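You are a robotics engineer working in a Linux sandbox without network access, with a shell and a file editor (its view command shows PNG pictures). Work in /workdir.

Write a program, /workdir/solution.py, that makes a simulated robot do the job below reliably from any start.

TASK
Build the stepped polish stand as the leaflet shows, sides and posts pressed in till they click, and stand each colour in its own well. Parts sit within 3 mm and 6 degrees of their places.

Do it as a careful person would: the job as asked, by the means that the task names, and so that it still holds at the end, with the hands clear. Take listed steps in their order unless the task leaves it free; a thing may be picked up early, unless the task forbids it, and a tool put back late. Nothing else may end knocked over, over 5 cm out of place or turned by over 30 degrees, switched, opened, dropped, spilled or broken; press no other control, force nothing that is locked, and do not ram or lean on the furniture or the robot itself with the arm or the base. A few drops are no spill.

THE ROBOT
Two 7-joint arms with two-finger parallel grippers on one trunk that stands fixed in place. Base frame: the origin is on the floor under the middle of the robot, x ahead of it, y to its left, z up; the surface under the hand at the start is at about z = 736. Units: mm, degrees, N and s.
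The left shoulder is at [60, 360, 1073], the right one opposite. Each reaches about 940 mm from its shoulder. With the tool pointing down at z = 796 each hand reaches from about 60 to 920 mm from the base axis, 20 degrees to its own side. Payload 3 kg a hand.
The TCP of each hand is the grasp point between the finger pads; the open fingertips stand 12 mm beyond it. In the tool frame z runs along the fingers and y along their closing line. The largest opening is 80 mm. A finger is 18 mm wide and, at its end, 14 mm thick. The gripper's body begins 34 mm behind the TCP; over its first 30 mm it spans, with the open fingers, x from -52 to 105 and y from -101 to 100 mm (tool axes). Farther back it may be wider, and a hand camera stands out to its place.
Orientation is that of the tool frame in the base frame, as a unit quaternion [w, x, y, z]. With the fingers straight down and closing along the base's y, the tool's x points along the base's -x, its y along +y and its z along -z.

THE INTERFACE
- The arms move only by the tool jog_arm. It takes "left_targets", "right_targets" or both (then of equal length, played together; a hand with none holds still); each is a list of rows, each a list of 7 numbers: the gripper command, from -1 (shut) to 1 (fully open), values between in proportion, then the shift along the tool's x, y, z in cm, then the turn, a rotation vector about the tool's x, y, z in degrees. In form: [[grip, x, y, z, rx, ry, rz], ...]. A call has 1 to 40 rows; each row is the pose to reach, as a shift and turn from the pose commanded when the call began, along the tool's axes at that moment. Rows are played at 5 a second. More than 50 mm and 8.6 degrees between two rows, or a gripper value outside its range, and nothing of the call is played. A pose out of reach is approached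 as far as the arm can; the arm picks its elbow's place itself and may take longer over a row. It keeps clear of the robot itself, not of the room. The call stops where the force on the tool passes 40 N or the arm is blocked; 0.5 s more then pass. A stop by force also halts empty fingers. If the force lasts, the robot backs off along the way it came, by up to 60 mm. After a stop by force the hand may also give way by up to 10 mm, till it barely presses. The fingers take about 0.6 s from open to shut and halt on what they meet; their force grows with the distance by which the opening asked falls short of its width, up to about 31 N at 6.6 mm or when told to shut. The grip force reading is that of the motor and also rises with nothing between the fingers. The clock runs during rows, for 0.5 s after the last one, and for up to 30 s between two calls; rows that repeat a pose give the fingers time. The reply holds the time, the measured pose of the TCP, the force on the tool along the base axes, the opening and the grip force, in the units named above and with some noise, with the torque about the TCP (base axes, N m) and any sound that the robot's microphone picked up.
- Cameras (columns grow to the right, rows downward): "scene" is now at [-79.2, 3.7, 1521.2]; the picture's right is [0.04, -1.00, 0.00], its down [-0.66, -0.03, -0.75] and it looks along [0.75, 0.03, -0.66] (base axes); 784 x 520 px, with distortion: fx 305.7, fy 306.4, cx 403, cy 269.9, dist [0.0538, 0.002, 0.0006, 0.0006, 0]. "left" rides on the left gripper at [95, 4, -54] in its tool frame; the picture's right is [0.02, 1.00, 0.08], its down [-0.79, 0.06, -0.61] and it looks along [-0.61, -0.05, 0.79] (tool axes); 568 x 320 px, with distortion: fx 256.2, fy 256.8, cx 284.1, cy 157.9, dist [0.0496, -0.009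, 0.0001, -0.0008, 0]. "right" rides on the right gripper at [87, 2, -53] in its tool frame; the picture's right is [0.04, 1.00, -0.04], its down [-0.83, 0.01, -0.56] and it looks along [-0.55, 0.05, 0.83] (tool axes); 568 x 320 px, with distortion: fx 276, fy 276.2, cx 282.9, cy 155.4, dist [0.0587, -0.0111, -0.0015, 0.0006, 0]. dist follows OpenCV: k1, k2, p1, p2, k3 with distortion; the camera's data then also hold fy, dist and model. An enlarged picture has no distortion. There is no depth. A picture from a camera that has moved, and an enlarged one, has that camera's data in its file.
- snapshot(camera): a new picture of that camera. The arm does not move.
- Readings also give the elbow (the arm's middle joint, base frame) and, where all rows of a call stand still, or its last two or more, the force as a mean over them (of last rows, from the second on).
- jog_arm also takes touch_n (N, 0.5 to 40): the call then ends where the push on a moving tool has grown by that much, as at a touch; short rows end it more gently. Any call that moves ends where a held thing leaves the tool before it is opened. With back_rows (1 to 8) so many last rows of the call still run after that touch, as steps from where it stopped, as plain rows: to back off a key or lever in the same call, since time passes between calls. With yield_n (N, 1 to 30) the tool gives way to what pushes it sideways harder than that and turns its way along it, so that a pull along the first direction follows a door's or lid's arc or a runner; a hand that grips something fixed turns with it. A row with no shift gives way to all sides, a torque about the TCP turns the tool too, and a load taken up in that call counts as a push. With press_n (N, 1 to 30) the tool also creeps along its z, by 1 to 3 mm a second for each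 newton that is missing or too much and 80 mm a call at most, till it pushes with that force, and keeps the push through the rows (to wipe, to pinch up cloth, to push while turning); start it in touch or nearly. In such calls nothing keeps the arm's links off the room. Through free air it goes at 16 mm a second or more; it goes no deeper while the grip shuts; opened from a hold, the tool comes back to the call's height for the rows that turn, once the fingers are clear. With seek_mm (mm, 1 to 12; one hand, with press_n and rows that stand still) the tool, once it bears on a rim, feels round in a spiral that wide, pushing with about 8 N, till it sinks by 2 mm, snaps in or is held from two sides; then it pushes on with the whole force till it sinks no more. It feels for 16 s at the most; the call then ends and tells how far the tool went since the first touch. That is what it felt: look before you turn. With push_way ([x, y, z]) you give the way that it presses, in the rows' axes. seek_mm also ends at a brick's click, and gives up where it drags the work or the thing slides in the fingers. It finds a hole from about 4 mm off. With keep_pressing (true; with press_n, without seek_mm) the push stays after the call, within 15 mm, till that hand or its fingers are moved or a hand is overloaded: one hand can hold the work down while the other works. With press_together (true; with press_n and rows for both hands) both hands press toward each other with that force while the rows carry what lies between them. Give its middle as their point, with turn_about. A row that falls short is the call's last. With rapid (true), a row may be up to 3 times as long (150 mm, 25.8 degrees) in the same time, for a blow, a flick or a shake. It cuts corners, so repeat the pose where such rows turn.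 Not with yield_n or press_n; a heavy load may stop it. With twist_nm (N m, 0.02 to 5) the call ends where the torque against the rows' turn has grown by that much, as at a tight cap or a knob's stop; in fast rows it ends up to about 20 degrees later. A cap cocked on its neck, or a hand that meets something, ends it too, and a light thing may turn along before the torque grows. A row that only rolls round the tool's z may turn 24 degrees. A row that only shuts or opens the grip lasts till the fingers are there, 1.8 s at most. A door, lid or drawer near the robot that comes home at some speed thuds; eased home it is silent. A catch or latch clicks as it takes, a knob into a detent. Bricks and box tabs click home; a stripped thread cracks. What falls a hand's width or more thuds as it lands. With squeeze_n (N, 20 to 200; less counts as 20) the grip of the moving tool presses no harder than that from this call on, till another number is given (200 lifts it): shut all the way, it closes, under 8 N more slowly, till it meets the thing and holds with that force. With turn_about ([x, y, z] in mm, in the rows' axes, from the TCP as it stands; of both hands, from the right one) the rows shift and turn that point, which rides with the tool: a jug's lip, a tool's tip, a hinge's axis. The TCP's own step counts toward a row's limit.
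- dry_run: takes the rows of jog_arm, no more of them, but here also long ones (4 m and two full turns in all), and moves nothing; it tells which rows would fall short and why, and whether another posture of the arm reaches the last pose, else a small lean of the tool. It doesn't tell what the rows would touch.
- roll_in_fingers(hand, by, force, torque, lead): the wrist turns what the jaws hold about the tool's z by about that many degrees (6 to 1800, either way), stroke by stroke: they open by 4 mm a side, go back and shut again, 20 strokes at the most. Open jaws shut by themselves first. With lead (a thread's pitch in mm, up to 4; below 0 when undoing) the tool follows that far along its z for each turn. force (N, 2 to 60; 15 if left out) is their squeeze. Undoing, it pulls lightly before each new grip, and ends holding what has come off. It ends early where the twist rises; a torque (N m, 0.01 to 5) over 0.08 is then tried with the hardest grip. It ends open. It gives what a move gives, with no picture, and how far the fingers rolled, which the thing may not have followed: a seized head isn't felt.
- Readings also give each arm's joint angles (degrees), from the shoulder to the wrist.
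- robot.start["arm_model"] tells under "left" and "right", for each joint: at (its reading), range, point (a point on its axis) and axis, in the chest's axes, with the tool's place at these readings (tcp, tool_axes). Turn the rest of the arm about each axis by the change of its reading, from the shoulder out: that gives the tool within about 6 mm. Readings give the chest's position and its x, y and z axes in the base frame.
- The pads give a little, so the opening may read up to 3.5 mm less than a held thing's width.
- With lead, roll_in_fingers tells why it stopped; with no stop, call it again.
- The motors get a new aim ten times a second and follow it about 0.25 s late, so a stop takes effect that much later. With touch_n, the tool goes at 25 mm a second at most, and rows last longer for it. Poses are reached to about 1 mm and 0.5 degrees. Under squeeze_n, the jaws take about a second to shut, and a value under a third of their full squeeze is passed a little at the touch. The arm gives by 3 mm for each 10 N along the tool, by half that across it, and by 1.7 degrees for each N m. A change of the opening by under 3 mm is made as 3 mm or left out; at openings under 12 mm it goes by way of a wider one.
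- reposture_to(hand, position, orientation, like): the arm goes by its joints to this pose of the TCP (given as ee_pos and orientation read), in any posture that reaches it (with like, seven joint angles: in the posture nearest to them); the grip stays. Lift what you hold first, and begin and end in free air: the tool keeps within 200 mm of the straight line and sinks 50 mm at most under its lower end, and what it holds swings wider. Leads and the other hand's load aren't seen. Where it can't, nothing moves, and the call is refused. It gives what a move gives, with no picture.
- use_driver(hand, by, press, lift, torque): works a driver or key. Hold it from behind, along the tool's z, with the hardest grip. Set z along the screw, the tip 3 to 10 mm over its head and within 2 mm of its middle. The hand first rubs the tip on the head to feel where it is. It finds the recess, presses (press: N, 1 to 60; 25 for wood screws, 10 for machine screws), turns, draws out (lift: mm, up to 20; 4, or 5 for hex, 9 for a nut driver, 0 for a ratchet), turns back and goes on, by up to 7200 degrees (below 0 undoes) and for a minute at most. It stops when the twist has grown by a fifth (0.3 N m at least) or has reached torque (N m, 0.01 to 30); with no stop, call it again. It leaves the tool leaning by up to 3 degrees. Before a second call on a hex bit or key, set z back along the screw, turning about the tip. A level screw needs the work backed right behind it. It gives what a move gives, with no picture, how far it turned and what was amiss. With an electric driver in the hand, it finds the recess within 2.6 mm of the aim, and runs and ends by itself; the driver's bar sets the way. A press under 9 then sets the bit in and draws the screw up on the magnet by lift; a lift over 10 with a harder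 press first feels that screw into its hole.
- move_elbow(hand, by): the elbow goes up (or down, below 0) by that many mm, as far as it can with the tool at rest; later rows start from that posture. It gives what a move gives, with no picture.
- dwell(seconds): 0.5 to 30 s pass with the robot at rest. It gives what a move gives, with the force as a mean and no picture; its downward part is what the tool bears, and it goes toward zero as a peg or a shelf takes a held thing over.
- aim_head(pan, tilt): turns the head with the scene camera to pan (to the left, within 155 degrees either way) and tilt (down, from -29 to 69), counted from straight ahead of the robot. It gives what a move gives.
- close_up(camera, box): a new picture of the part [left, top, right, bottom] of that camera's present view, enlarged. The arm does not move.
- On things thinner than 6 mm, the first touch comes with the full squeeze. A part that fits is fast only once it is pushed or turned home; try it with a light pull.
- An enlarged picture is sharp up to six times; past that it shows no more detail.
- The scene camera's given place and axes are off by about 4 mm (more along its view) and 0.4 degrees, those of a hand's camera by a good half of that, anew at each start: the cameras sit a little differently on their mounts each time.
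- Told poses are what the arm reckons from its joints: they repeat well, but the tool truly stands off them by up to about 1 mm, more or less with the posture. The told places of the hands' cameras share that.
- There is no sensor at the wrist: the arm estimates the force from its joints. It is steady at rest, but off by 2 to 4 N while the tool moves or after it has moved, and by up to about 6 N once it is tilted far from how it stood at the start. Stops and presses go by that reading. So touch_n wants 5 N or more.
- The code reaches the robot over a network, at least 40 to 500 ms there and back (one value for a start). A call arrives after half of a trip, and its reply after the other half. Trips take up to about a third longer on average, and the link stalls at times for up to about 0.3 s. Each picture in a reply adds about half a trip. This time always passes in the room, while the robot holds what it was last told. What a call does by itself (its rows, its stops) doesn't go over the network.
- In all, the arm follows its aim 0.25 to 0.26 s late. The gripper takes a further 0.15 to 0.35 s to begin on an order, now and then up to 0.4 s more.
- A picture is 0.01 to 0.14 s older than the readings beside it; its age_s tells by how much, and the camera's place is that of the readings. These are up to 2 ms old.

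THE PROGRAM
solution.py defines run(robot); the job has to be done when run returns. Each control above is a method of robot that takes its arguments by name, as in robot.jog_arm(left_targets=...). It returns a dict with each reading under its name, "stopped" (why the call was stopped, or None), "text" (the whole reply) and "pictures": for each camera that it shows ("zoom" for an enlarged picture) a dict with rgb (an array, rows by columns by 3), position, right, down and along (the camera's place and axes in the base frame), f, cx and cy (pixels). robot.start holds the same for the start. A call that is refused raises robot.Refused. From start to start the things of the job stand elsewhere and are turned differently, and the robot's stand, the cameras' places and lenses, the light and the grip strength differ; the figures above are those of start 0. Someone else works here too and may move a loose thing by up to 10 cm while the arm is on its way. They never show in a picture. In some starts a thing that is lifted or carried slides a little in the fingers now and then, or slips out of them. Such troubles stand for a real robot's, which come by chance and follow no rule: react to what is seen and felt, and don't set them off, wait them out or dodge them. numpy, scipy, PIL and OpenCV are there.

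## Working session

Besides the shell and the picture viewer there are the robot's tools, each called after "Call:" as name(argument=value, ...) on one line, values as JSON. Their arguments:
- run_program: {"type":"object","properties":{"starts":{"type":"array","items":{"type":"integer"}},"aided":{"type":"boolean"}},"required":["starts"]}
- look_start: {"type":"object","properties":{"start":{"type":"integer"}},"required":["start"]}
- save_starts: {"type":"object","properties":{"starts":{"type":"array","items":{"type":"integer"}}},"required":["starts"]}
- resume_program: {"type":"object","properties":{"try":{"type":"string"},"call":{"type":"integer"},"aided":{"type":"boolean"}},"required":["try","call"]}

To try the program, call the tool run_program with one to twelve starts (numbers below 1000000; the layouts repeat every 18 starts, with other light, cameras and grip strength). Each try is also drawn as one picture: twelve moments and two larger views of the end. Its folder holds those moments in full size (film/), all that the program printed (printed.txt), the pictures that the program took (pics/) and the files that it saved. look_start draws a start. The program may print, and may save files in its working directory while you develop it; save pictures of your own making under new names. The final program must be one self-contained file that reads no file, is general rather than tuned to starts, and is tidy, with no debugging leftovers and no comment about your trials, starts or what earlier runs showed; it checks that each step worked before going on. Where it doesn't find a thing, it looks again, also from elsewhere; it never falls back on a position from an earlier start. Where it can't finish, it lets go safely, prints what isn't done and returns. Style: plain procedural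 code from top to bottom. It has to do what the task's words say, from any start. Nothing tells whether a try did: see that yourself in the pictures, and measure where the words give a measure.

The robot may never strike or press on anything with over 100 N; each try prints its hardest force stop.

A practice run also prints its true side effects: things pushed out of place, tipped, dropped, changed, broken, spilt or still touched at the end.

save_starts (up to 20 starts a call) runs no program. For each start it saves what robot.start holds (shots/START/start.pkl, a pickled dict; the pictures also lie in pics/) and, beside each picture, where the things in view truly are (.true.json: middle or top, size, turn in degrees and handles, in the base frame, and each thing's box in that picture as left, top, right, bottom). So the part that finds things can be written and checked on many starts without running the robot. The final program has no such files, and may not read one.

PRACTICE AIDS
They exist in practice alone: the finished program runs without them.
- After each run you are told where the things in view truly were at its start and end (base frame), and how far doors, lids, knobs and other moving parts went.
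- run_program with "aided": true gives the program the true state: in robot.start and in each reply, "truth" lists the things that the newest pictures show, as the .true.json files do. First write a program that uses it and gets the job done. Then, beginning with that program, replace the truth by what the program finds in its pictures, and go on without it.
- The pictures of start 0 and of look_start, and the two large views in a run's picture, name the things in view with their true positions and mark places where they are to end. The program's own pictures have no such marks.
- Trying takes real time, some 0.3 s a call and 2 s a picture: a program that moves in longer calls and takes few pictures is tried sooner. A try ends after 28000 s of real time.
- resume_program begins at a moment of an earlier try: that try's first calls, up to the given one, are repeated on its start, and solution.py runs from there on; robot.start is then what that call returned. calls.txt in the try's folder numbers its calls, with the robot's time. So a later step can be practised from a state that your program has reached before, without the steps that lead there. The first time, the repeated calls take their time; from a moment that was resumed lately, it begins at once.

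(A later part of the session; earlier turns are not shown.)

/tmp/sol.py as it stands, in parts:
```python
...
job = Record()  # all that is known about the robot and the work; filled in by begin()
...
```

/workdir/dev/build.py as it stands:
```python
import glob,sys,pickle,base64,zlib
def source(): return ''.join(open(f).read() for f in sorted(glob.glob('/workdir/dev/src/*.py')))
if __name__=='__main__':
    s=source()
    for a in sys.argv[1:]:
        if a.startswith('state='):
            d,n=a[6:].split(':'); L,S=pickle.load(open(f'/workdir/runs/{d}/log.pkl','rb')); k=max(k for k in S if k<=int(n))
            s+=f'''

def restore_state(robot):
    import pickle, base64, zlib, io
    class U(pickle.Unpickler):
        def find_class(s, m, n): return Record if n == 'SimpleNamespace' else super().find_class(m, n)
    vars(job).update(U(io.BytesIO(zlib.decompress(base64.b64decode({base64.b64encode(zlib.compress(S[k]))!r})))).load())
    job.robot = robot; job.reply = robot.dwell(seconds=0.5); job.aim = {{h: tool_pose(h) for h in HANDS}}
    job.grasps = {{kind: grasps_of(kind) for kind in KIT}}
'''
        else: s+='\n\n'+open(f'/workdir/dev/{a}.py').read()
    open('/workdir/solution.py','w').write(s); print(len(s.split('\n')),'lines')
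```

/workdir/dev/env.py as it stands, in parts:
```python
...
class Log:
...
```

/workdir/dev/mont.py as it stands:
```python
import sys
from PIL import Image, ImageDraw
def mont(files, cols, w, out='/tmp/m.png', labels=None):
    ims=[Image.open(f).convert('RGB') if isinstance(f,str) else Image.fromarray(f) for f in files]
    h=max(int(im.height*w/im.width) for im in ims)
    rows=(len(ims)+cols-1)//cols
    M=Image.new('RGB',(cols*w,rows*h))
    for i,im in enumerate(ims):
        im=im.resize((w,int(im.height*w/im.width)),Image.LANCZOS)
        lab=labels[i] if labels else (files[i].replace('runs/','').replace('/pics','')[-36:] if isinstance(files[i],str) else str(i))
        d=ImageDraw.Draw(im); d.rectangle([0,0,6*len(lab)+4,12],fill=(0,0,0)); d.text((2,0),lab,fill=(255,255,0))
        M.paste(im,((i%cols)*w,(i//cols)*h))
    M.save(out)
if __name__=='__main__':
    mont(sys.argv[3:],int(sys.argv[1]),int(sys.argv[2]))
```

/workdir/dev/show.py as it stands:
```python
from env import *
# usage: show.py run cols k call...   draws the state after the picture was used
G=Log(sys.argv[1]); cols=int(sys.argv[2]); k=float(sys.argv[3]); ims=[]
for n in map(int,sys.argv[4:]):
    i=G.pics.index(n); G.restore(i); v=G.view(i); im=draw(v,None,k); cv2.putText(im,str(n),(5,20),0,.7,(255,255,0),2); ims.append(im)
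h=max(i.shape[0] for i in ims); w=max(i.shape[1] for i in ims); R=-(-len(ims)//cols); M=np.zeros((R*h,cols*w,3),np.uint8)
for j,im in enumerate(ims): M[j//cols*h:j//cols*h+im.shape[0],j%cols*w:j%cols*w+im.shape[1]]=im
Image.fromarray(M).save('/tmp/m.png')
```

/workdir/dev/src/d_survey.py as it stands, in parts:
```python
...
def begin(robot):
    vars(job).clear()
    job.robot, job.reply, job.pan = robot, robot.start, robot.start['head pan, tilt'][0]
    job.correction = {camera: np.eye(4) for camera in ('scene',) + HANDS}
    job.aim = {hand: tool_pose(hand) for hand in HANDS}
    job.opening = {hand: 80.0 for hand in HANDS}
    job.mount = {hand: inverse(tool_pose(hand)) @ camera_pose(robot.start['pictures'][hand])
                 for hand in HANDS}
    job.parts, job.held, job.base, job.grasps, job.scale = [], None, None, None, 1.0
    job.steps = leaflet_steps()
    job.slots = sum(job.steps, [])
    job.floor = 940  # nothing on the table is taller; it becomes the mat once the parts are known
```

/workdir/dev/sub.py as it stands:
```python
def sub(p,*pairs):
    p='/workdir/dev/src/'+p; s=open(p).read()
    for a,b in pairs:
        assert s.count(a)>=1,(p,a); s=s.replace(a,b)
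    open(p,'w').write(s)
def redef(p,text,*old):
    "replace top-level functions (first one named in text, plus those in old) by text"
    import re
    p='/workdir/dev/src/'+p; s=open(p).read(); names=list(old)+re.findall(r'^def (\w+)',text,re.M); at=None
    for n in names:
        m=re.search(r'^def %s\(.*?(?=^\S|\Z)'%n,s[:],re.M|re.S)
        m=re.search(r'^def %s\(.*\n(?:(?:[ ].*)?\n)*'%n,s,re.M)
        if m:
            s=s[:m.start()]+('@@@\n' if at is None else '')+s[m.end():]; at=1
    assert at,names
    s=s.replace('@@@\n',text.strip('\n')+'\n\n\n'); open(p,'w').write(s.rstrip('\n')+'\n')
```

Call:
run_program(starts=[1,2,3,4,5,6,7,8])

```text
start 1: the program ran to its end; ended at 0 s after 0 calls; force stops 0; side effects: none; picture: runs/018_start1/film.png
truly, at the start (base frame, mm): header sign middle [869.0, 101.0, 779.0], turned 78.0 degrees; bottle ledge middle [652.0, 158.0, 760.0], turned 88.0 degrees; green tester bottle middle [625.0, -265.0, 790.0], turned -153.0 degrees; beige tester bottle middle [625.0, -418.0, 790.0], turned 72.0 degrees; pink tester bottle middle [643.0, -311.0, 790.0], turned -8.0 degrees; red tester bottle middle [614.0, -488.0, 790.0], turned 142.0 degrees; bottle ledge middle [722.0, 119.0, 760.0], turned 77.0 degrees; blue tester bottle middle [593.0, -387.0, 790.0], turned 17.0 degrees; teal tester bottle middle [537.0, -387.0, 790.0], turned -123.0 degrees; black tester bottle middle [550.0, -482.0, 790.0], turned -150.0 degrees; orange tester bottle middle [537.0, -347.0, 790.0], turned -27.0 degrees; bottle ledge middle [791.0, 123.0, 760.0], turned 73.0 degrees; purple tester bottle middle [633.0, -360.0, 790.0], turned 11.0 degrees; white tester bottle middle [596.0, -319.0, 790.0], turned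 -103.0 degrees; brown tester bottle middle [563.0, -257.0, 790.0], turned 176.0 degrees; yellow tester bottle middle [528.0, -443.0, 790.0], turned 26.0 degrees
truly, at the end (base frame, mm): header sign middle [869.0, 101.0, 779.0], turned 78.0 degrees; bottle ledge middle [652.0, 158.0, 760.0], turned 88.0 degrees; green tester bottle middle [625.0, -265.0, 790.0], turned -153.0 degrees; beige tester bottle middle [625.0, -418.0, 790.0], turned 72.0 degrees; pink tester bottle middle [643.0, -311.0, 790.0], turned -8.0 degrees; red tester bottle middle [614.0, -488.0, 790.0], turned 142.0 degrees; bottle ledge middle [722.0, 119.0, 760.0], turned 77.0 degrees; blue tester bottle middle [593.0, -387.0, 790.0], turned 17.0 degrees; teal tester bottle middle [537.0, -387.0, 790.0], turned -123.0 degrees; black tester bottle middle [550.0, -482.0, 790.0], turned -150.0 degrees; orange tester bottle middle [537.0, -347.0, 790.0], turned -27.0 degrees; bottle ledge middle [791.0, 123.0, 760.0], turned 73.0 degrees; purple tester bottle middle [633.0, -360.0, 790.0], turned 11.0 degrees; white tester bottle middle [596.0, -319.0, 790.0], turned -103.0 degrees; brown tester bottle middle [563.0, -257.0, 790.0], turned 176.0 degrees; yellow tester bottle middle [528.0, -443.0, 790.0], turned 26.0 degrees

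start 2: the program ran to its end; ended at 0 s after 0 calls; force stops 0; side effects: none; picture: runs/018_start2/film.png
truly, at the start (base frame, mm): header sign middle [805.0, 313.0, 777.0], turned 93.0 degrees; bottle ledge middle [580.0, 303.0, 758.0], turned 79.0 degrees; black tester bottle middle [695.0, -92.0, 787.0], turned 92.0 degrees; beige tester bottle middle [712.0, -249.0, 787.0], turned 110.0 degrees; pink tester bottle middle [649.0, -308.0, 787.0], turned -92.0 degrees; red tester bottle middle [734.0, -294.0, 787.0], turned 67.0 degrees; bottle ledge middle [658.0, 283.0, 758.0], turned 86.0 degrees; teal tester bottle middle [643.0, -105.0, 787.0], turned 132.0 degrees; yellow tester bottle middle [607.0, -174.0, 787.0], turned 174.0 degrees; blue tester bottle middle [648.0, -160.0, 787.0], turned -126.0 degrees; purple tester bottle middle [596.0, -218.0, 787.0], turned -74.0 degrees; bottle ledge middle [731.0, 331.0, 758.0], turned 94.0 degrees; green tester bottle middle [699.0, -177.0, 787.0], turned 107.0 degrees; white tester bottle middle [624.0, -278.0, 787.0], turned -61.0 degrees; brown tester bottle middle [587.0, -99.0, 787.0], turned 157.0 degrees; orange tester bottle middle [650.0, -238.0, 787.0], turned 14.0 degrees
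truly, at the end (base frame, mm): header sign middle [805.0, 313.0, 777.0], turned 93.0 degrees; bottle ledge middle [580.0, 303.0, 758.0], turned 79.0 degrees; black tester bottle middle [695.0, -92.0, 787.0], turned 92.0 degrees; beige tester bottle middle [712.0, -249.0, 787.0], turned 110.0 degrees; pink tester bottle middle [649.0, -308.0, 787.0], turned -92.0 degrees; red tester bottle middle [734.0, -294.0, 787.0], turned 67.0 degrees; bottle ledge middle [658.0, 283.0, 758.0], turned 86.0 degrees; teal tester bottle middle [643.0, -105.0, 787.0], turned 132.0 degrees; yellow tester bottle middle [607.0, -174.0, 787.0], turned 174.0 degrees; blue tester bottle middle [648.0, -160.0, 787.0], turned -126.0 degrees; purple tester bottle middle [596.0, -218.0, 787.0], turned -74.0 degrees; bottle ledge middle [731.0, 331.0, 758.0], turned 94.0 degrees; green tester bottle middle [699.0, -177.0, 787.0], turned 107.0 degrees; white tester bottle middle [624.0, -278.0, 787.0], turned -61.0 degrees; brown tester bottle middle [587.0, -99.0, 787.0], turned 157.0 degrees; orange tester bottle middle [650.0, -238.0, 787.0], turned 14.0 degrees

start 3: the program ran to its end; ended at 0 s after 0 calls; force stops 0; side effects: none; picture: runs/018_start3/film.png
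truly, at the start (base frame, mm): header sign middle [814.0, 322.0, 780.0], turned 93.0 degrees; bottle ledge middle [576.0, 316.0, 760.0], turned 94.0 degrees; white tester bottle middle [707.0, -314.0, 791.0], turned -57.0 degrees; beige tester bottle middle [708.0, -114.0, 791.0], turned -177.0 degrees; pink tester bottle middle [593.0, -327.0, 791.0], turned -27.0 degrees; red tester bottle middle [599.0, -213.0, 791.0], turned 81.0 degrees; bottle ledge middle [646.0, 308.0, 760.0], turned 96.0 degrees; black tester bottle middle [590.0, -277.0, 791.0], turned -72.0 degrees; blue tester bottle middle [582.0, -118.0, 791.0], turned -139.0 degrees; teal tester bottle middle [659.0, -172.0, 791.0], turned -171.0 degrees; orange tester bottle middle [733.0, -261.0, 791.0], turned -164.0 degrees; bottle ledge middle [744.0, 293.0, 760.0], turned 77.0 degrees; purple tester bottle middle [704.0, -210.0, 791.0], turned -113.0 degrees; yellow tester bottle middle [675.0, -273.0, 791.0], turned 51.0 degrees; brown tester bottle middle [660.0, -335.0, 791.0], turned -4.0 degrees; green tester bottle middle [669.0, -131.0, 791.0], turned 178.0 degrees
truly, at the end (base frame, mm): header sign middle [814.0, 322.0, 780.0], turned 93.0 degrees; bottle ledge middle [576.0, 316.0, 760.0], turned 94.0 degrees; white tester bottle middle [707.0, -314.0, 791.0], turned -57.0 degrees; beige tester bottle middle [708.0, -114.0, 791.0], turned -177.0 degrees; pink tester bottle middle [593.0, -327.0, 791.0], turned -27.0 degrees; red tester bottle middle [599.0, -213.0, 791.0], turned 81.0 degrees; bottle ledge middle [646.0, 308.0, 760.0], turned 96.0 degrees; black tester bottle middle [590.0, -277.0, 791.0], turned -72.0 degrees; blue tester bottle middle [582.0, -118.0, 791.0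], turned -139.0 degrees; teal tester bottle middle [659.0, -172.0, 791.0], turned -171.0 degrees; orange tester bottle middle [733.0, -261.0, 791.0], turned -164.0 degrees; bottle ledge middle [744.0, 293.0, 760.0], turned 77.0 degrees; purple tester bottle middle [704.0, -210.0, 791.0], turned -113.0 degrees; yellow tester bottle middle [675.0, -273.0, 791.0], turned 51.0 degrees; brown tester bottle middle [660.0, -335.0, 791.0], turned -4.0 degrees; green tester bottle middle [669.0, -131.0, 791.0], turned 178.0 degrees

start 4: the program ran to its end; ended at 0 s after 0 calls; force stops 0; side effects: none; picture: runs/018_start4/film.png
truly, at the start (base frame, mm): header sign middle [847.0, 140.0, 771.0], turned 82.0 degrees; bottle ledge middle [621.0, 161.0, 753.0], turned 99.0 degrees; white tester bottle middle [615.0, -267.0, 782.0], turned 154.0 degrees; beige tester bottle middle [664.0, -256.0, 782.0], turned -36.0 degrees; pink tester bottle middle [578.0, -243.0, 782.0], turned 117.0 degrees; red tester bottle middle [648.0, -457.0, 782.0], turned -60.0 degrees; bottle ledge middle [703.0, 173.0, 753.0], turned 86.0 degrees; green tester bottle middle [547.0, -295.0, 782.0], turned -173.0 degrees; black tester bottle middle [557.0, -351.0, 782.0], turned 178.0 degrees; yellow tester bottle middle [614.0, -411.0, 782.0], turned -50.0 degrees; purple tester bottle middle [543.0, -428.0, 782.0], turned -131.0 degrees; bottle ledge middle [777.0, 165.0, 753.0], turned 79.0 degrees; orange tester bottle middle [654.0, -384.0, 782.0], turned 18.0 degrees; teal tester bottle middle [626.0, -310.0, 782.0], turned -75.0 degrees; brown tester bottle middle [614.0, -365.0, 782.0], turned 119.0 degrees; blue tester bottle middle [678.0, -317.0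, 782.0], turned 111.0 degrees
truly, at the end (base frame, mm): header sign middle [847.0, 140.0, 771.0], turned 82.0 degrees; bottle ledge middle [621.0, 161.0, 753.0], turned 99.0 degrees; white tester bottle middle [615.0, -267.0, 782.0], turned 154.0 degrees; beige tester bottle middle [664.0, -256.0, 782.0], turned -36.0 degrees; pink tester bottle middle [578.0, -243.0, 782.0], turned 117.0 degrees; red tester bottle middle [648.0, -457.0, 782.0], turned -60.0 degrees; bottle ledge middle [703.0, 173.0, 753.0], turned 86.0 degrees; green tester bottle middle [547.0, -295.0, 782.0], turned -173.0 degrees; black tester bottle middle [557.0, -351.0, 782.0], turned 178.0 degrees; yellow tester bottle middle [614.0, -411.0, 782.0], turned -50.0 degrees; purple tester bottle middle [543.0, -428.0, 782.0], turned -131.0 degrees; bottle ledge middle [777.0, 165.0, 753.0], turned 79.0 degrees; orange tester bottle middle [654.0, -384.0, 782.0], turned 18.0 degrees; teal tester bottle middle [626.0, -310.0, 782.0], turned -75.0 degrees; brown tester bottle middle [614.0, -365.0, 782.0], turned 119.0 degrees; blue tester bottle middle [678.0, -317.0, 782.0], turned 111.0 degrees

start 5: the program ran to its end; ended at 0 s after 0 calls; force stops 0; side effects: none; picture: runs/018_start5/film.png
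truly, at the start (base frame, mm): header sign middle [799.0, 323.0, 774.0], turned 86.0 degrees; bottle ledge middle [579.0, 306.0, 754.0], turned 101.0 degrees; green tester bottle middle [595.0, -230.0, 785.0], turned -64.0 degrees; beige tester bottle middle [587.0, -173.0, 785.0], turned 88.0 degrees; pink tester bottle middle [649.0, -289.0, 785.0], turned -100.0 degrees; red tester bottle middle [722.0, -218.0, 785.0], turned 62.0 degrees; bottle ledge middle [647.0, 311.0, 754.0], turned 101.0 degrees; blue tester bottle middle [597.0, -294.0, 785.0], turned 74.0 degrees; teal tester bottle middle [654.0, -247.0, 785.0], turned -134.0 degrees; black tester bottle middle [634.0, -180.0, 785.0], turned -149.0 degrees; orange tester bottle middle [717.0, -288.0, 785.0], turned 23.0 degrees; bottle ledge middle [745.0, 307.0, 754.0], turned 87.0 degrees; purple tester bottle middle [598.0, -97.0, 785.0], turned -5.0 degrees; white tester bottle middle [648.0, -95.0, 785.0], turned -6.0 degrees; brown tester bottle middle [718.0, -158.0, 785.0], turned -102.0 degrees; yellow tester bottle middle [730.0, -107.0, 785.0], turned 66.0 degrees
truly, at the end (base frame, mm): header sign middle [799.0, 323.0, 774.0], turned 86.0 degrees; bottle ledge middle [579.0, 306.0, 754.0], turned 101.0 degrees; green tester bottle middle [595.0, -230.0, 785.0], turned -64.0 degrees; beige tester bottle middle [587.0, -173.0, 785.0], turned 88.0 degrees; pink tester bottle middle [649.0, -289.0, 785.0], turned -100.0 degrees; red tester bottle middle [722.0, -218.0, 785.0], turned 62.0 degrees; bottle ledge middle [647.0, 311.0, 754.0], turned 101.0 degrees; blue tester bottle middle [597.0, -294.0, 785.0], turned 74.0 degrees; teal tester bottle middle [654.0, -247.0, 785.0],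 turned -134.0 degrees; black tester bottle middle [634.0, -180.0, 785.0], turned -149.0 degrees; orange tester bottle middle [717.0, -288.0, 785.0], turned 23.0 degrees; bottle ledge middle [745.0, 307.0, 754.0], turned 87.0 degrees; purple tester bottle middle [598.0, -97.0, 785.0], turned -5.0 degrees; white tester bottle middle [648.0, -95.0, 785.0], turned -6.0 degrees; brown tester bottle middle [718.0, -158.0, 785.0], turned -102.0 degrees; yellow tester bottle middle [730.0, -107.0, 785.0], turned 66.0 degrees

start 6: the program ran to its end; ended at 0 s after 0 calls; force stops 0; side effects: none; picture: runs/018_start6/film.png
truly, at the start (base frame, mm): header sign middle [885.0, 84.0, 766.0], turned 77.0 degrees; bottle ledge middle [665.0, 149.0, 747.0], turned -110.0 degrees; black tester bottle middle [576.0, -265.0, 777.0], turned 151.0 degrees; beige tester bottle middle [679.0, -353.0, 777.0], turned -138.0 degrees; pink tester bottle middle [602.0, -400.0, 777.0], turned 62.0 degrees; red tester bottle middle [539.0, -334.0, 777.0], turned -151.0 degrees; bottle ledge middle [751.0, 122.0, 747.0], turned 78.0 degrees; white tester bottle middle [625.0, -267.0, 777.0], turned -83.0 degrees; orange tester bottle middle [663.0, -400.0, 777.0], turned -93.0 degrees; blue tester bottle middle [610.0, -361.0, 777.0], turned -139.0 degrees; teal tester bottle middle [560.0, -384.0, 777.0], turned 59.0 degrees; bottle ledge middle [809.0, 80.0, 747.0], turned 72.0 degrees; green tester bottle middle [586.0, -484.0, 777.0], turned 141.0 degrees; purple tester bottle middle [518.0, -484.0, 777.0], turned 164.0 degrees; brown tester bottle middle [693.0, -307.0, 777.0], turned -48.0 degrees; yellow tester bottle middle [655.0, -482.0, 777.0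], turned 91.0 degrees
truly, at the end (base frame, mm): header sign middle [885.0, 84.0, 766.0], turned 77.0 degrees; bottle ledge middle [665.0, 149.0, 747.0], turned -110.0 degrees; black tester bottle middle [576.0, -265.0, 777.0], turned 151.0 degrees; beige tester bottle middle [679.0, -353.0, 777.0], turned -138.0 degrees; pink tester bottle middle [602.0, -400.0, 777.0], turned 62.0 degrees; red tester bottle middle [539.0, -334.0, 777.0], turned -151.0 degrees; bottle ledge middle [751.0, 122.0, 747.0], turned 78.0 degrees; white tester bottle middle [625.0, -267.0, 777.0], turned -83.0 degrees; orange tester bottle middle [663.0, -400.0, 777.0], turned -93.0 degrees; blue tester bottle middle [610.0, -361.0, 777.0], turned -139.0 degrees; teal tester bottle middle [560.0, -384.0, 777.0], turned 59.0 degrees; bottle ledge middle [809.0, 80.0, 747.0], turned 72.0 degrees; green tester bottle middle [586.0, -484.0, 777.0], turned 141.0 degrees; purple tester bottle middle [518.0, -484.0, 777.0], turned 164.0 degrees; brown tester bottle middle [693.0, -307.0, 777.0], turned -48.0 degrees; yellow tester bottle middle [655.0, -482.0, 777.0], turned 91.0 degrees

start 7: the program ran to its end; ended at 0 s after 0 calls; force stops 0; side effects: none; picture: runs/018_start7/film.png
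truly, at the start (base frame, mm): header sign middle [745.0, 444.0, 775.0], turned 102.0 degrees; bottle ledge middle [534.0, 386.0, 756.0], turned 107.0 degrees; purple tester bottle middle [678.0, 16.0, 786.0], turned -62.0 degrees; beige tester bottle middle [760.0, -124.0, 786.0], turned 55.0 degrees; pink tester bottle middle [763.0, -188.0, 786.0], turned -13.0 degrees; red tester bottle middle [620.0, -122.0, 786.0], turned -148.0 degrees; bottle ledge middle [600.0, 425.0, 756.0], turned -75.0 degrees; black tester bottle middle [724.0, 4.0, 786.0], turned 105.0 degrees; orange tester bottle middle [673.0, -72.0, 786.0], turned -101.0 degrees; blue tester bottle middle [702.0, -113.0, 786.0], turned 172.0 degrees; green tester bottle middle [628.0, -57.0, 786.0], turned 178.0 degrees; bottle ledge middle [681.0, 404.0, 756.0], turned 107.0 degrees; white tester bottle middle [603.0, -14.0, 786.0], turned -102.0 degrees; yellow tester bottle middle [685.0, -181.0, 786.0], turned -2.0 degrees; brown tester bottle middle [650.0, -221.0, 786.0], turned 12.0 degrees; teal tester bottle middle [716.0, -40.0, 786.0], turned 163.0 degrees
truly, at the end (base frame, mm): header sign middle [745.0, 444.0, 775.0], turned 102.0 degrees; bottle ledge middle [534.0, 386.0, 756.0], turned 107.0 degrees; purple tester bottle middle [678.0, 16.0, 786.0], turned -62.0 degrees; beige tester bottle middle [760.0, -124.0, 786.0], turned 55.0 degrees; pink tester bottle middle [763.0, -188.0, 786.0], turned -13.0 degrees; red tester bottle middle [620.0, -122.0, 786.0], turned -148.0 degrees; bottle ledge middle [600.0, 425.0, 756.0], turned -75.0 degrees; black tester bottle middle [724.0, 4.0, 786.0], turned 105.0 degrees; orange tester bottle middle [673.0, -72.0, 786.0], turned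 -101.0 degrees; blue tester bottle middle [702.0, -113.0, 786.0], turned 172.0 degrees; green tester bottle middle [628.0, -57.0, 786.0], turned 178.0 degrees; bottle ledge middle [681.0, 404.0, 756.0], turned 107.0 degrees; white tester bottle middle [603.0, -14.0, 786.0], turned -102.0 degrees; yellow tester bottle middle [685.0, -181.0, 786.0], turned -2.0 degrees; brown tester bottle middle [650.0, -221.0, 786.0], turned 12.0 degrees; teal tester bottle middle [716.0, -40.0, 786.0], turned 163.0 degrees

start 8: the program ran to its end; ended at 0 s after 0 calls; force stops 0; side effects: none; picture: runs/018_start8/film.png
truly, at the start (base frame, mm): header sign middle [585.0, 645.0, 768.0], turned 121.0 degrees; bottle ledge middle [417.0, 528.0, 749.0], turned -59.0 degrees; green tester bottle middle [708.0, 253.0, 778.0], turned 165.0 degrees; beige tester bottle middle [772.0, 149.0, 778.0], turned -25.0 degrees; pink tester bottle middle [786.0, 96.0, 778.0], turned 164.0 degrees; red tester bottle middle [658.0, 163.0, 778.0], turned 25.0 degrees; bottle ledge middle [473.0, 571.0, 749.0], turned 118.0 degrees; blue tester bottle middle [699.0, 45.0, 778.0], turned -51.0 degrees; teal tester bottle middle [602.0, 184.0, 778.0], turned -100.0 degrees; black tester bottle middle [662.0, 96.0, 778.0], turned -167.0 degrees; orange tester bottle middle [741.0, 39.0, 778.0], turned 62.0 degrees; bottle ledge middle [523.0, 620.0, 749.0], turned 127.0 degrees; purple tester bottle middle [623.0, 121.0, 778.0], turned 136.0 degrees; white tester bottle middle [702.0, 108.0, 778.0], turned 176.0 degrees; brown tester bottle middle [639.0, 210.0, 778.0], turned 153.0 degrees; yellow tester bottle middle [745.0, 193.0, 778.0], turned 162.0 degrees
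truly, at the end (base frame, mm): header sign middle [585.0, 645.0, 768.0], turned 121.0 degrees; bottle ledge middle [417.0, 528.0, 749.0], turned -59.0 degrees; green tester bottle middle [708.0, 253.0, 778.0], turned 165.0 degrees; beige tester bottle middle [772.0, 149.0, 778.0], turned -25.0 degrees; pink tester bottle middle [786.0, 96.0, 778.0], turned 164.0 degrees; red tester bottle middle [658.0, 163.0, 778.0], turned 25.0 degrees; bottle ledge middle [473.0, 571.0, 749.0], turned 118.0 degrees; blue tester bottle middle [699.0, 45.0, 778.0], turned -51.0 degrees; teal tester bottle middle [602.0, 184.0, 778.0], turned -100.0 degrees; black tester bottle middle [662.0, 96.0, 778.0], turned -167.0 degrees; orange tester bottle middle [741.0, 39.0, 778.0], turned 62.0 degrees; bottle ledge middle [523.0, 620.0, 749.0], turned 127.0 degrees; purple tester bottle middle [623.0, 121.0, 778.0], turned 136.0 degrees; white tester bottle middle [702.0, 108.0, 778.0], turned 176.0 degrees; brown tester bottle middle [639.0, 210.0, 778.0], turned 153.0 degrees; yellow tester bottle middle [745.0, 193.0, 778.0], turned 162.0 degrees
```

```bash
cd /workdir && head -30 runs/018_start1/printed.txt | cut -c1-200; cd dev; python3 -m pyflakes ../solution.py 2>&1 | head
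```

```text
Traceback (most recent call last):
  File "solution.py", line 1556, in run
    try: _run(_Spy(robot))
         ~~~~^^^^^^^^^^^^^
  File "solution.py", line 1526, in run
    build()
    ~~~~~^^
  File "solution.py", line 1510, in build
    raise_hands()
    ~~~~~~~~~~~^^
  File "solution.py", line 1503, in raise_hands
    back_off()
    ~~~~~~~~^^
  File "solution.py", line 1482, in back_off
    if job.way_back:
       ^^^^^^^^^^^^
AttributeError: 'Record' object has no attribute 'way_back'

cpu 0
                                                                                                                                                                                                        
python3.13: No module named pyflakes
```

```bash
cd /workdir/dev && python3 - <<'EOF'
from sub import *
sub('d_survey.py',("    job.parts, job.held, job.base, job.grasps, job.scale = [], None, None, None, 1.0\n","    job.parts, job.scale = [], 1.0\n    job.held = job.way_back = job.base = job.grasps = None\n"))
EOF
cat > brief.py <<'EOF'
import sys,re,glob
for d in sorted(sum((glob.glob('/workdir/runs/'+a) for a in sys.argv[1:]),[]),key=lambda d:(d.split('_start')[0],int(d.split('start')[-1]))):
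    t=open(d+'/printed.txt').read(); L=t.split('\n')
    def mn(k): 
        v=[float(x) for x in re.findall(r'\] '+k+r' ([\d.]+)',t)]; return f'{k} {min(v):.2f}' if v else ''
    print('==',d.split('/')[-1],'probes',' '.join(a[:2]+b for a,b in re.findall(r'IN (\w+) (\d+)',t)),'|',*[mn(k) for k in ('pick look','in hand','stand','after')],'|',*re.findall(r'cpu \d+',t))
    plan=''; last=None
    for i,l in enumerate(L):
        if 'PLAN' in l: plan=l.split('PLAN')[1].split(' cost')[0]
        if any(k in l for k in ('SETBACK','LOST','HEARD','Error','missing {\'')):
            if l.split(']')[-1]!=last: print('   ',l[:150],'<',plan)
            last=l.split(']')[-1]
    n=[l for l in L if l.startswith('Not done')]
    if n: print('   ',len(n),n[0][:150])
EOF
python3 build.py debug
```

```text
1561 lines
```

Call:
run_program(starts=[2])

```text
start 2: the program ran to its end; ended at 651 s after 402 calls; force stops 0; side effects: none; picture: runs/019_start2/film.png
truly, at the start (base frame, mm): header sign middle [805.0, 313.0, 777.0], turned 93.0 degrees; bottle ledge middle [580.0, 303.0, 758.0], turned 79.0 degrees; black tester bottle middle [695.0, -92.0, 787.0], turned 92.0 degrees; beige tester bottle middle [712.0, -249.0, 787.0], turned 110.0 degrees; pink tester bottle middle [649.0, -308.0, 787.0], turned -92.0 degrees; red tester bottle middle [734.0, -294.0, 787.0], turned 67.0 degrees; bottle ledge middle [658.0, 283.0, 758.0], turned 86.0 degrees; teal tester bottle middle [643.0, -105.0, 787.0], turned 132.0 degrees; yellow tester bottle middle [607.0, -174.0, 787.0], turned 174.0 degrees; blue tester bottle middle [648.0, -160.0, 787.0], turned -126.0 degrees; purple tester bottle middle [596.0, -218.0, 787.0], turned -74.0 degrees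; bottle ledge middle [731.0, 331.0, 758.0], turned 94.0 degrees; green tester bottle middle [699.0, -177.0, 787.0], turned 107.0 degrees; white tester bottle middle [624.0, -278.0, 787.0], turned -61.0 degrees; brown tester bottle middle [587.0, -99.0, 787.0], turned 157.0 degrees; orange tester bottle middle [650.0, -238.0, 787.0], turned 14.0 degrees
truly, at the end (base frame, mm): header sign middle [798.0, 54.0, 943.0], turned 93.0 degrees; bottle ledge middle [670.0, 50.0, 790.0], turned 93.0 degrees; black tester bottle middle [695.0, -92.0, 787.0], turned 92.0 degrees; beige tester bottle middle [712.0, -249.0, 787.0], turned 110.0 degrees; pink tester bottle middle [650.0, -308.0, 787.0], turned -92.0 degrees; red tester bottle middle [734.0, -294.0, 787.0], turned 67.0 degrees; bottle ledge middle [715.0, 52.0, 819.0], turned 93.0 degrees; teal tester bottle middle [643.0, -105.0, 787.0], turned 132.0 degrees; yellow tester bottle middle [607.0, -174.0, 787.0], turned 174.0 degrees; blue tester bottle middle [648.0, -160.0, 787.0], turned -126.0 degrees; purple tester bottle middle [596.0, -218.0, 787.0], turned -74.0 degrees; bottle ledge middle [759.0, 54.0, 847.0], turned 93.0 degrees; green tester bottle middle [757.0, 114.0, 881.0], turned -29.0 degrees; white tester bottle middle [624.0, -278.0, 787.0], turned -61.0 degrees; brown tester bottle middle [587.0, -99.0, 787.0], turned 157.0 degrees; orange tester bottle middle [650.0, -238.0, 787.0], turned 14.0 degrees
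```

```bash
cd /workdir/dev; python3 brief.py '019*'
```

```text
== 019_start2 probes si0 si0 po0 po0 si0 le0 le0 le0 bo1 | pick look 0.43 in hand 0.57 stand 0.81 after 0.69 | cpu 106
    [382 625s] SETBACK a bottle is no longer where it was <  bottle 2 of the top ledge right
    [390 636s] SETBACK the bottle does not stand as expected <  bottle 2 of the top ledge right
    [392 641s] SETBACK the right arm fell short <  bottle 2 of the top ledge right
    11 Not done: the bottle 2 of the top ledge
```

```bash
cd /workdir/dev && grep -v "steer\|lower\|probe" ../runs/019_start2/printed.txt | cut -c1-190 | grep -v "^Not done" | tail -42; python3 - <<'EOF'
from env import *
G=Log('019_start2')
for n in (391,392,393):
    name,kw,r=G.L[n]; print(n,{k:(len(v),np.round(v[-1],1)) for k,v in kw.items()},[l for l in r['text'].split('\n') if l.startswith('right') and 'force' not in l or 'reach' in l])
EOF
python3 show.py 019_start2 2 1.5 382 390
```

```text
[390 636s]    weak bottle [ 605.72 -172.97  751.93] 52 0.52
[390 636s]    weak bottle [ 734.93 -293.12  751.93] 34 0.47
[390 636s] pick look 0.43 [ 0.31  0.62  0.    0.    0.   -0.58]
[390 636s] SETBACK the bottle does not stand as expected
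[392 641s] SETBACK the right arm fell short
[393 642s] SETBACK the right arm fell short
[394 643s] SETBACK the right arm fell short
[395 644s] SETBACK the right arm fell short
[396 645s] SETBACK the right arm fell short
[397 646s] SETBACK the right arm fell short
[398 647s] SETBACK the right arm fell short
[399 648s] SETBACK the right arm fell short
[400 649s] SETBACK the right arm fell short
[401 650s] SETBACK the right arm fell short
Traceback (most recent call last):
  File "solution.py", line 1557, in run
    try: _run(_Spy(robot))
         ~~~~^^^^^^^^^^^^^
  File "solution.py", line 1533, in run
    look_from_head()
    ~~~~~~~~~~~~~~^^
  File "solution.py", line 1036, in look_from_head
    park_both()
    ~~~~~~~~~^^
  File "solution.py", line 919, in park_both
    park(hand)
    ~~~~^^^^^^
  File "solution.py", line 914, in park
    travel(hand, goal)
    ~~~~~~^^^^^^^^^^^^
  File "solution.py", line 907, in travel
    follow(hand, legs, opening)
    ~~~~~~^^^^^^^^^^^^^^^^^^^^^
  File "solution.py", line 891, in follow
    play(hand, poses[1:], opening)
    ~~~~^^^^^^^^^^^^^^^^^^^^^^^^^^
  File "solution.py", line 873, in play
    raise Setback(job.reply['stopped'] or 'the %s arm fell short' % hand)
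<run_path>.Setback: the right arm fell short

cpu 106
                                                                                                                                                                                              
391 {'right_targets': (7, array([ -0.4,  -5.4,   1. , -15.6,   0. ,  -0. ,  -0. ]))} ['right_ee_pos: [541.4, -293.6, 999.5]', 'right_orientation: [0.34, -0.14, 0.929, 0.051]', 'right_moment: [0.16, 0.02, 0.15]', 'right_finger_gap: 23.0', 'right_joint angles: [79.9, -13.2, -60.2, 140.9, 113.6, -11.8, -119.0]', 'right_elbow: [125.0, -404.0, 1390.1]', "right joints allow a turn about the tool's z of: [290.0, -110.0]"]
392 {'right_targets': (7, array([ -0.4,  -1.6, -12.5,  -7.1,   8.6,  39.4,  23.5]))} ['right_ee_pos: [542.6, -337.6, 1021.1]', 'right_orientation: [0.223, -0.073, 0.971, 0.046]', 'right_moment: [0.08, 0.18, -0.19]', 'right_finger_gap: 23.0', 'right_joint angles: [109.8, -14.4, -101.8, 118.9, 163.2, -32.8, -172.1]', 'right_elbow: [167.9, -422.0, 1375.1]', 'right hand out of reach, approached as far as the arm can: row 3 (row 3: joint 5, 6 at its end (1 is at the shoulder); short by 23.0 mm and 8.0 degrees)', "right joints allow a turn about the tool's z of: [290.0, -40.0]"]
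393 {'right_targets': (5, array([-0.4, -1.1, -8.2, -4.7,  7. , 25.5, 15.7]))} ['right_ee_pos: [541.8, -339.4, 1023.0]', 'right_orientation: [0.223, -0.069, 0.971, 0.045]', 'right_moment: [0.09, 0.27, -0.1]', 'right_finger_gap: 23.0', 'right_joint angles: [108.8, -14.0, -101.0, 119.0, 163.7, -32.9, -172.1]', 'right_elbow: [166.1, -421.3, 1376.0]', 'right hand out of reach, approached as far as the arm can: row 1 (row 1: joint 5, 6 at its end (1 is at the shoulder); short by 22.0 mm and 8.0 degrees)', "right joints allow a turn about the tool's z of: [290.0, -40.0]"]
```

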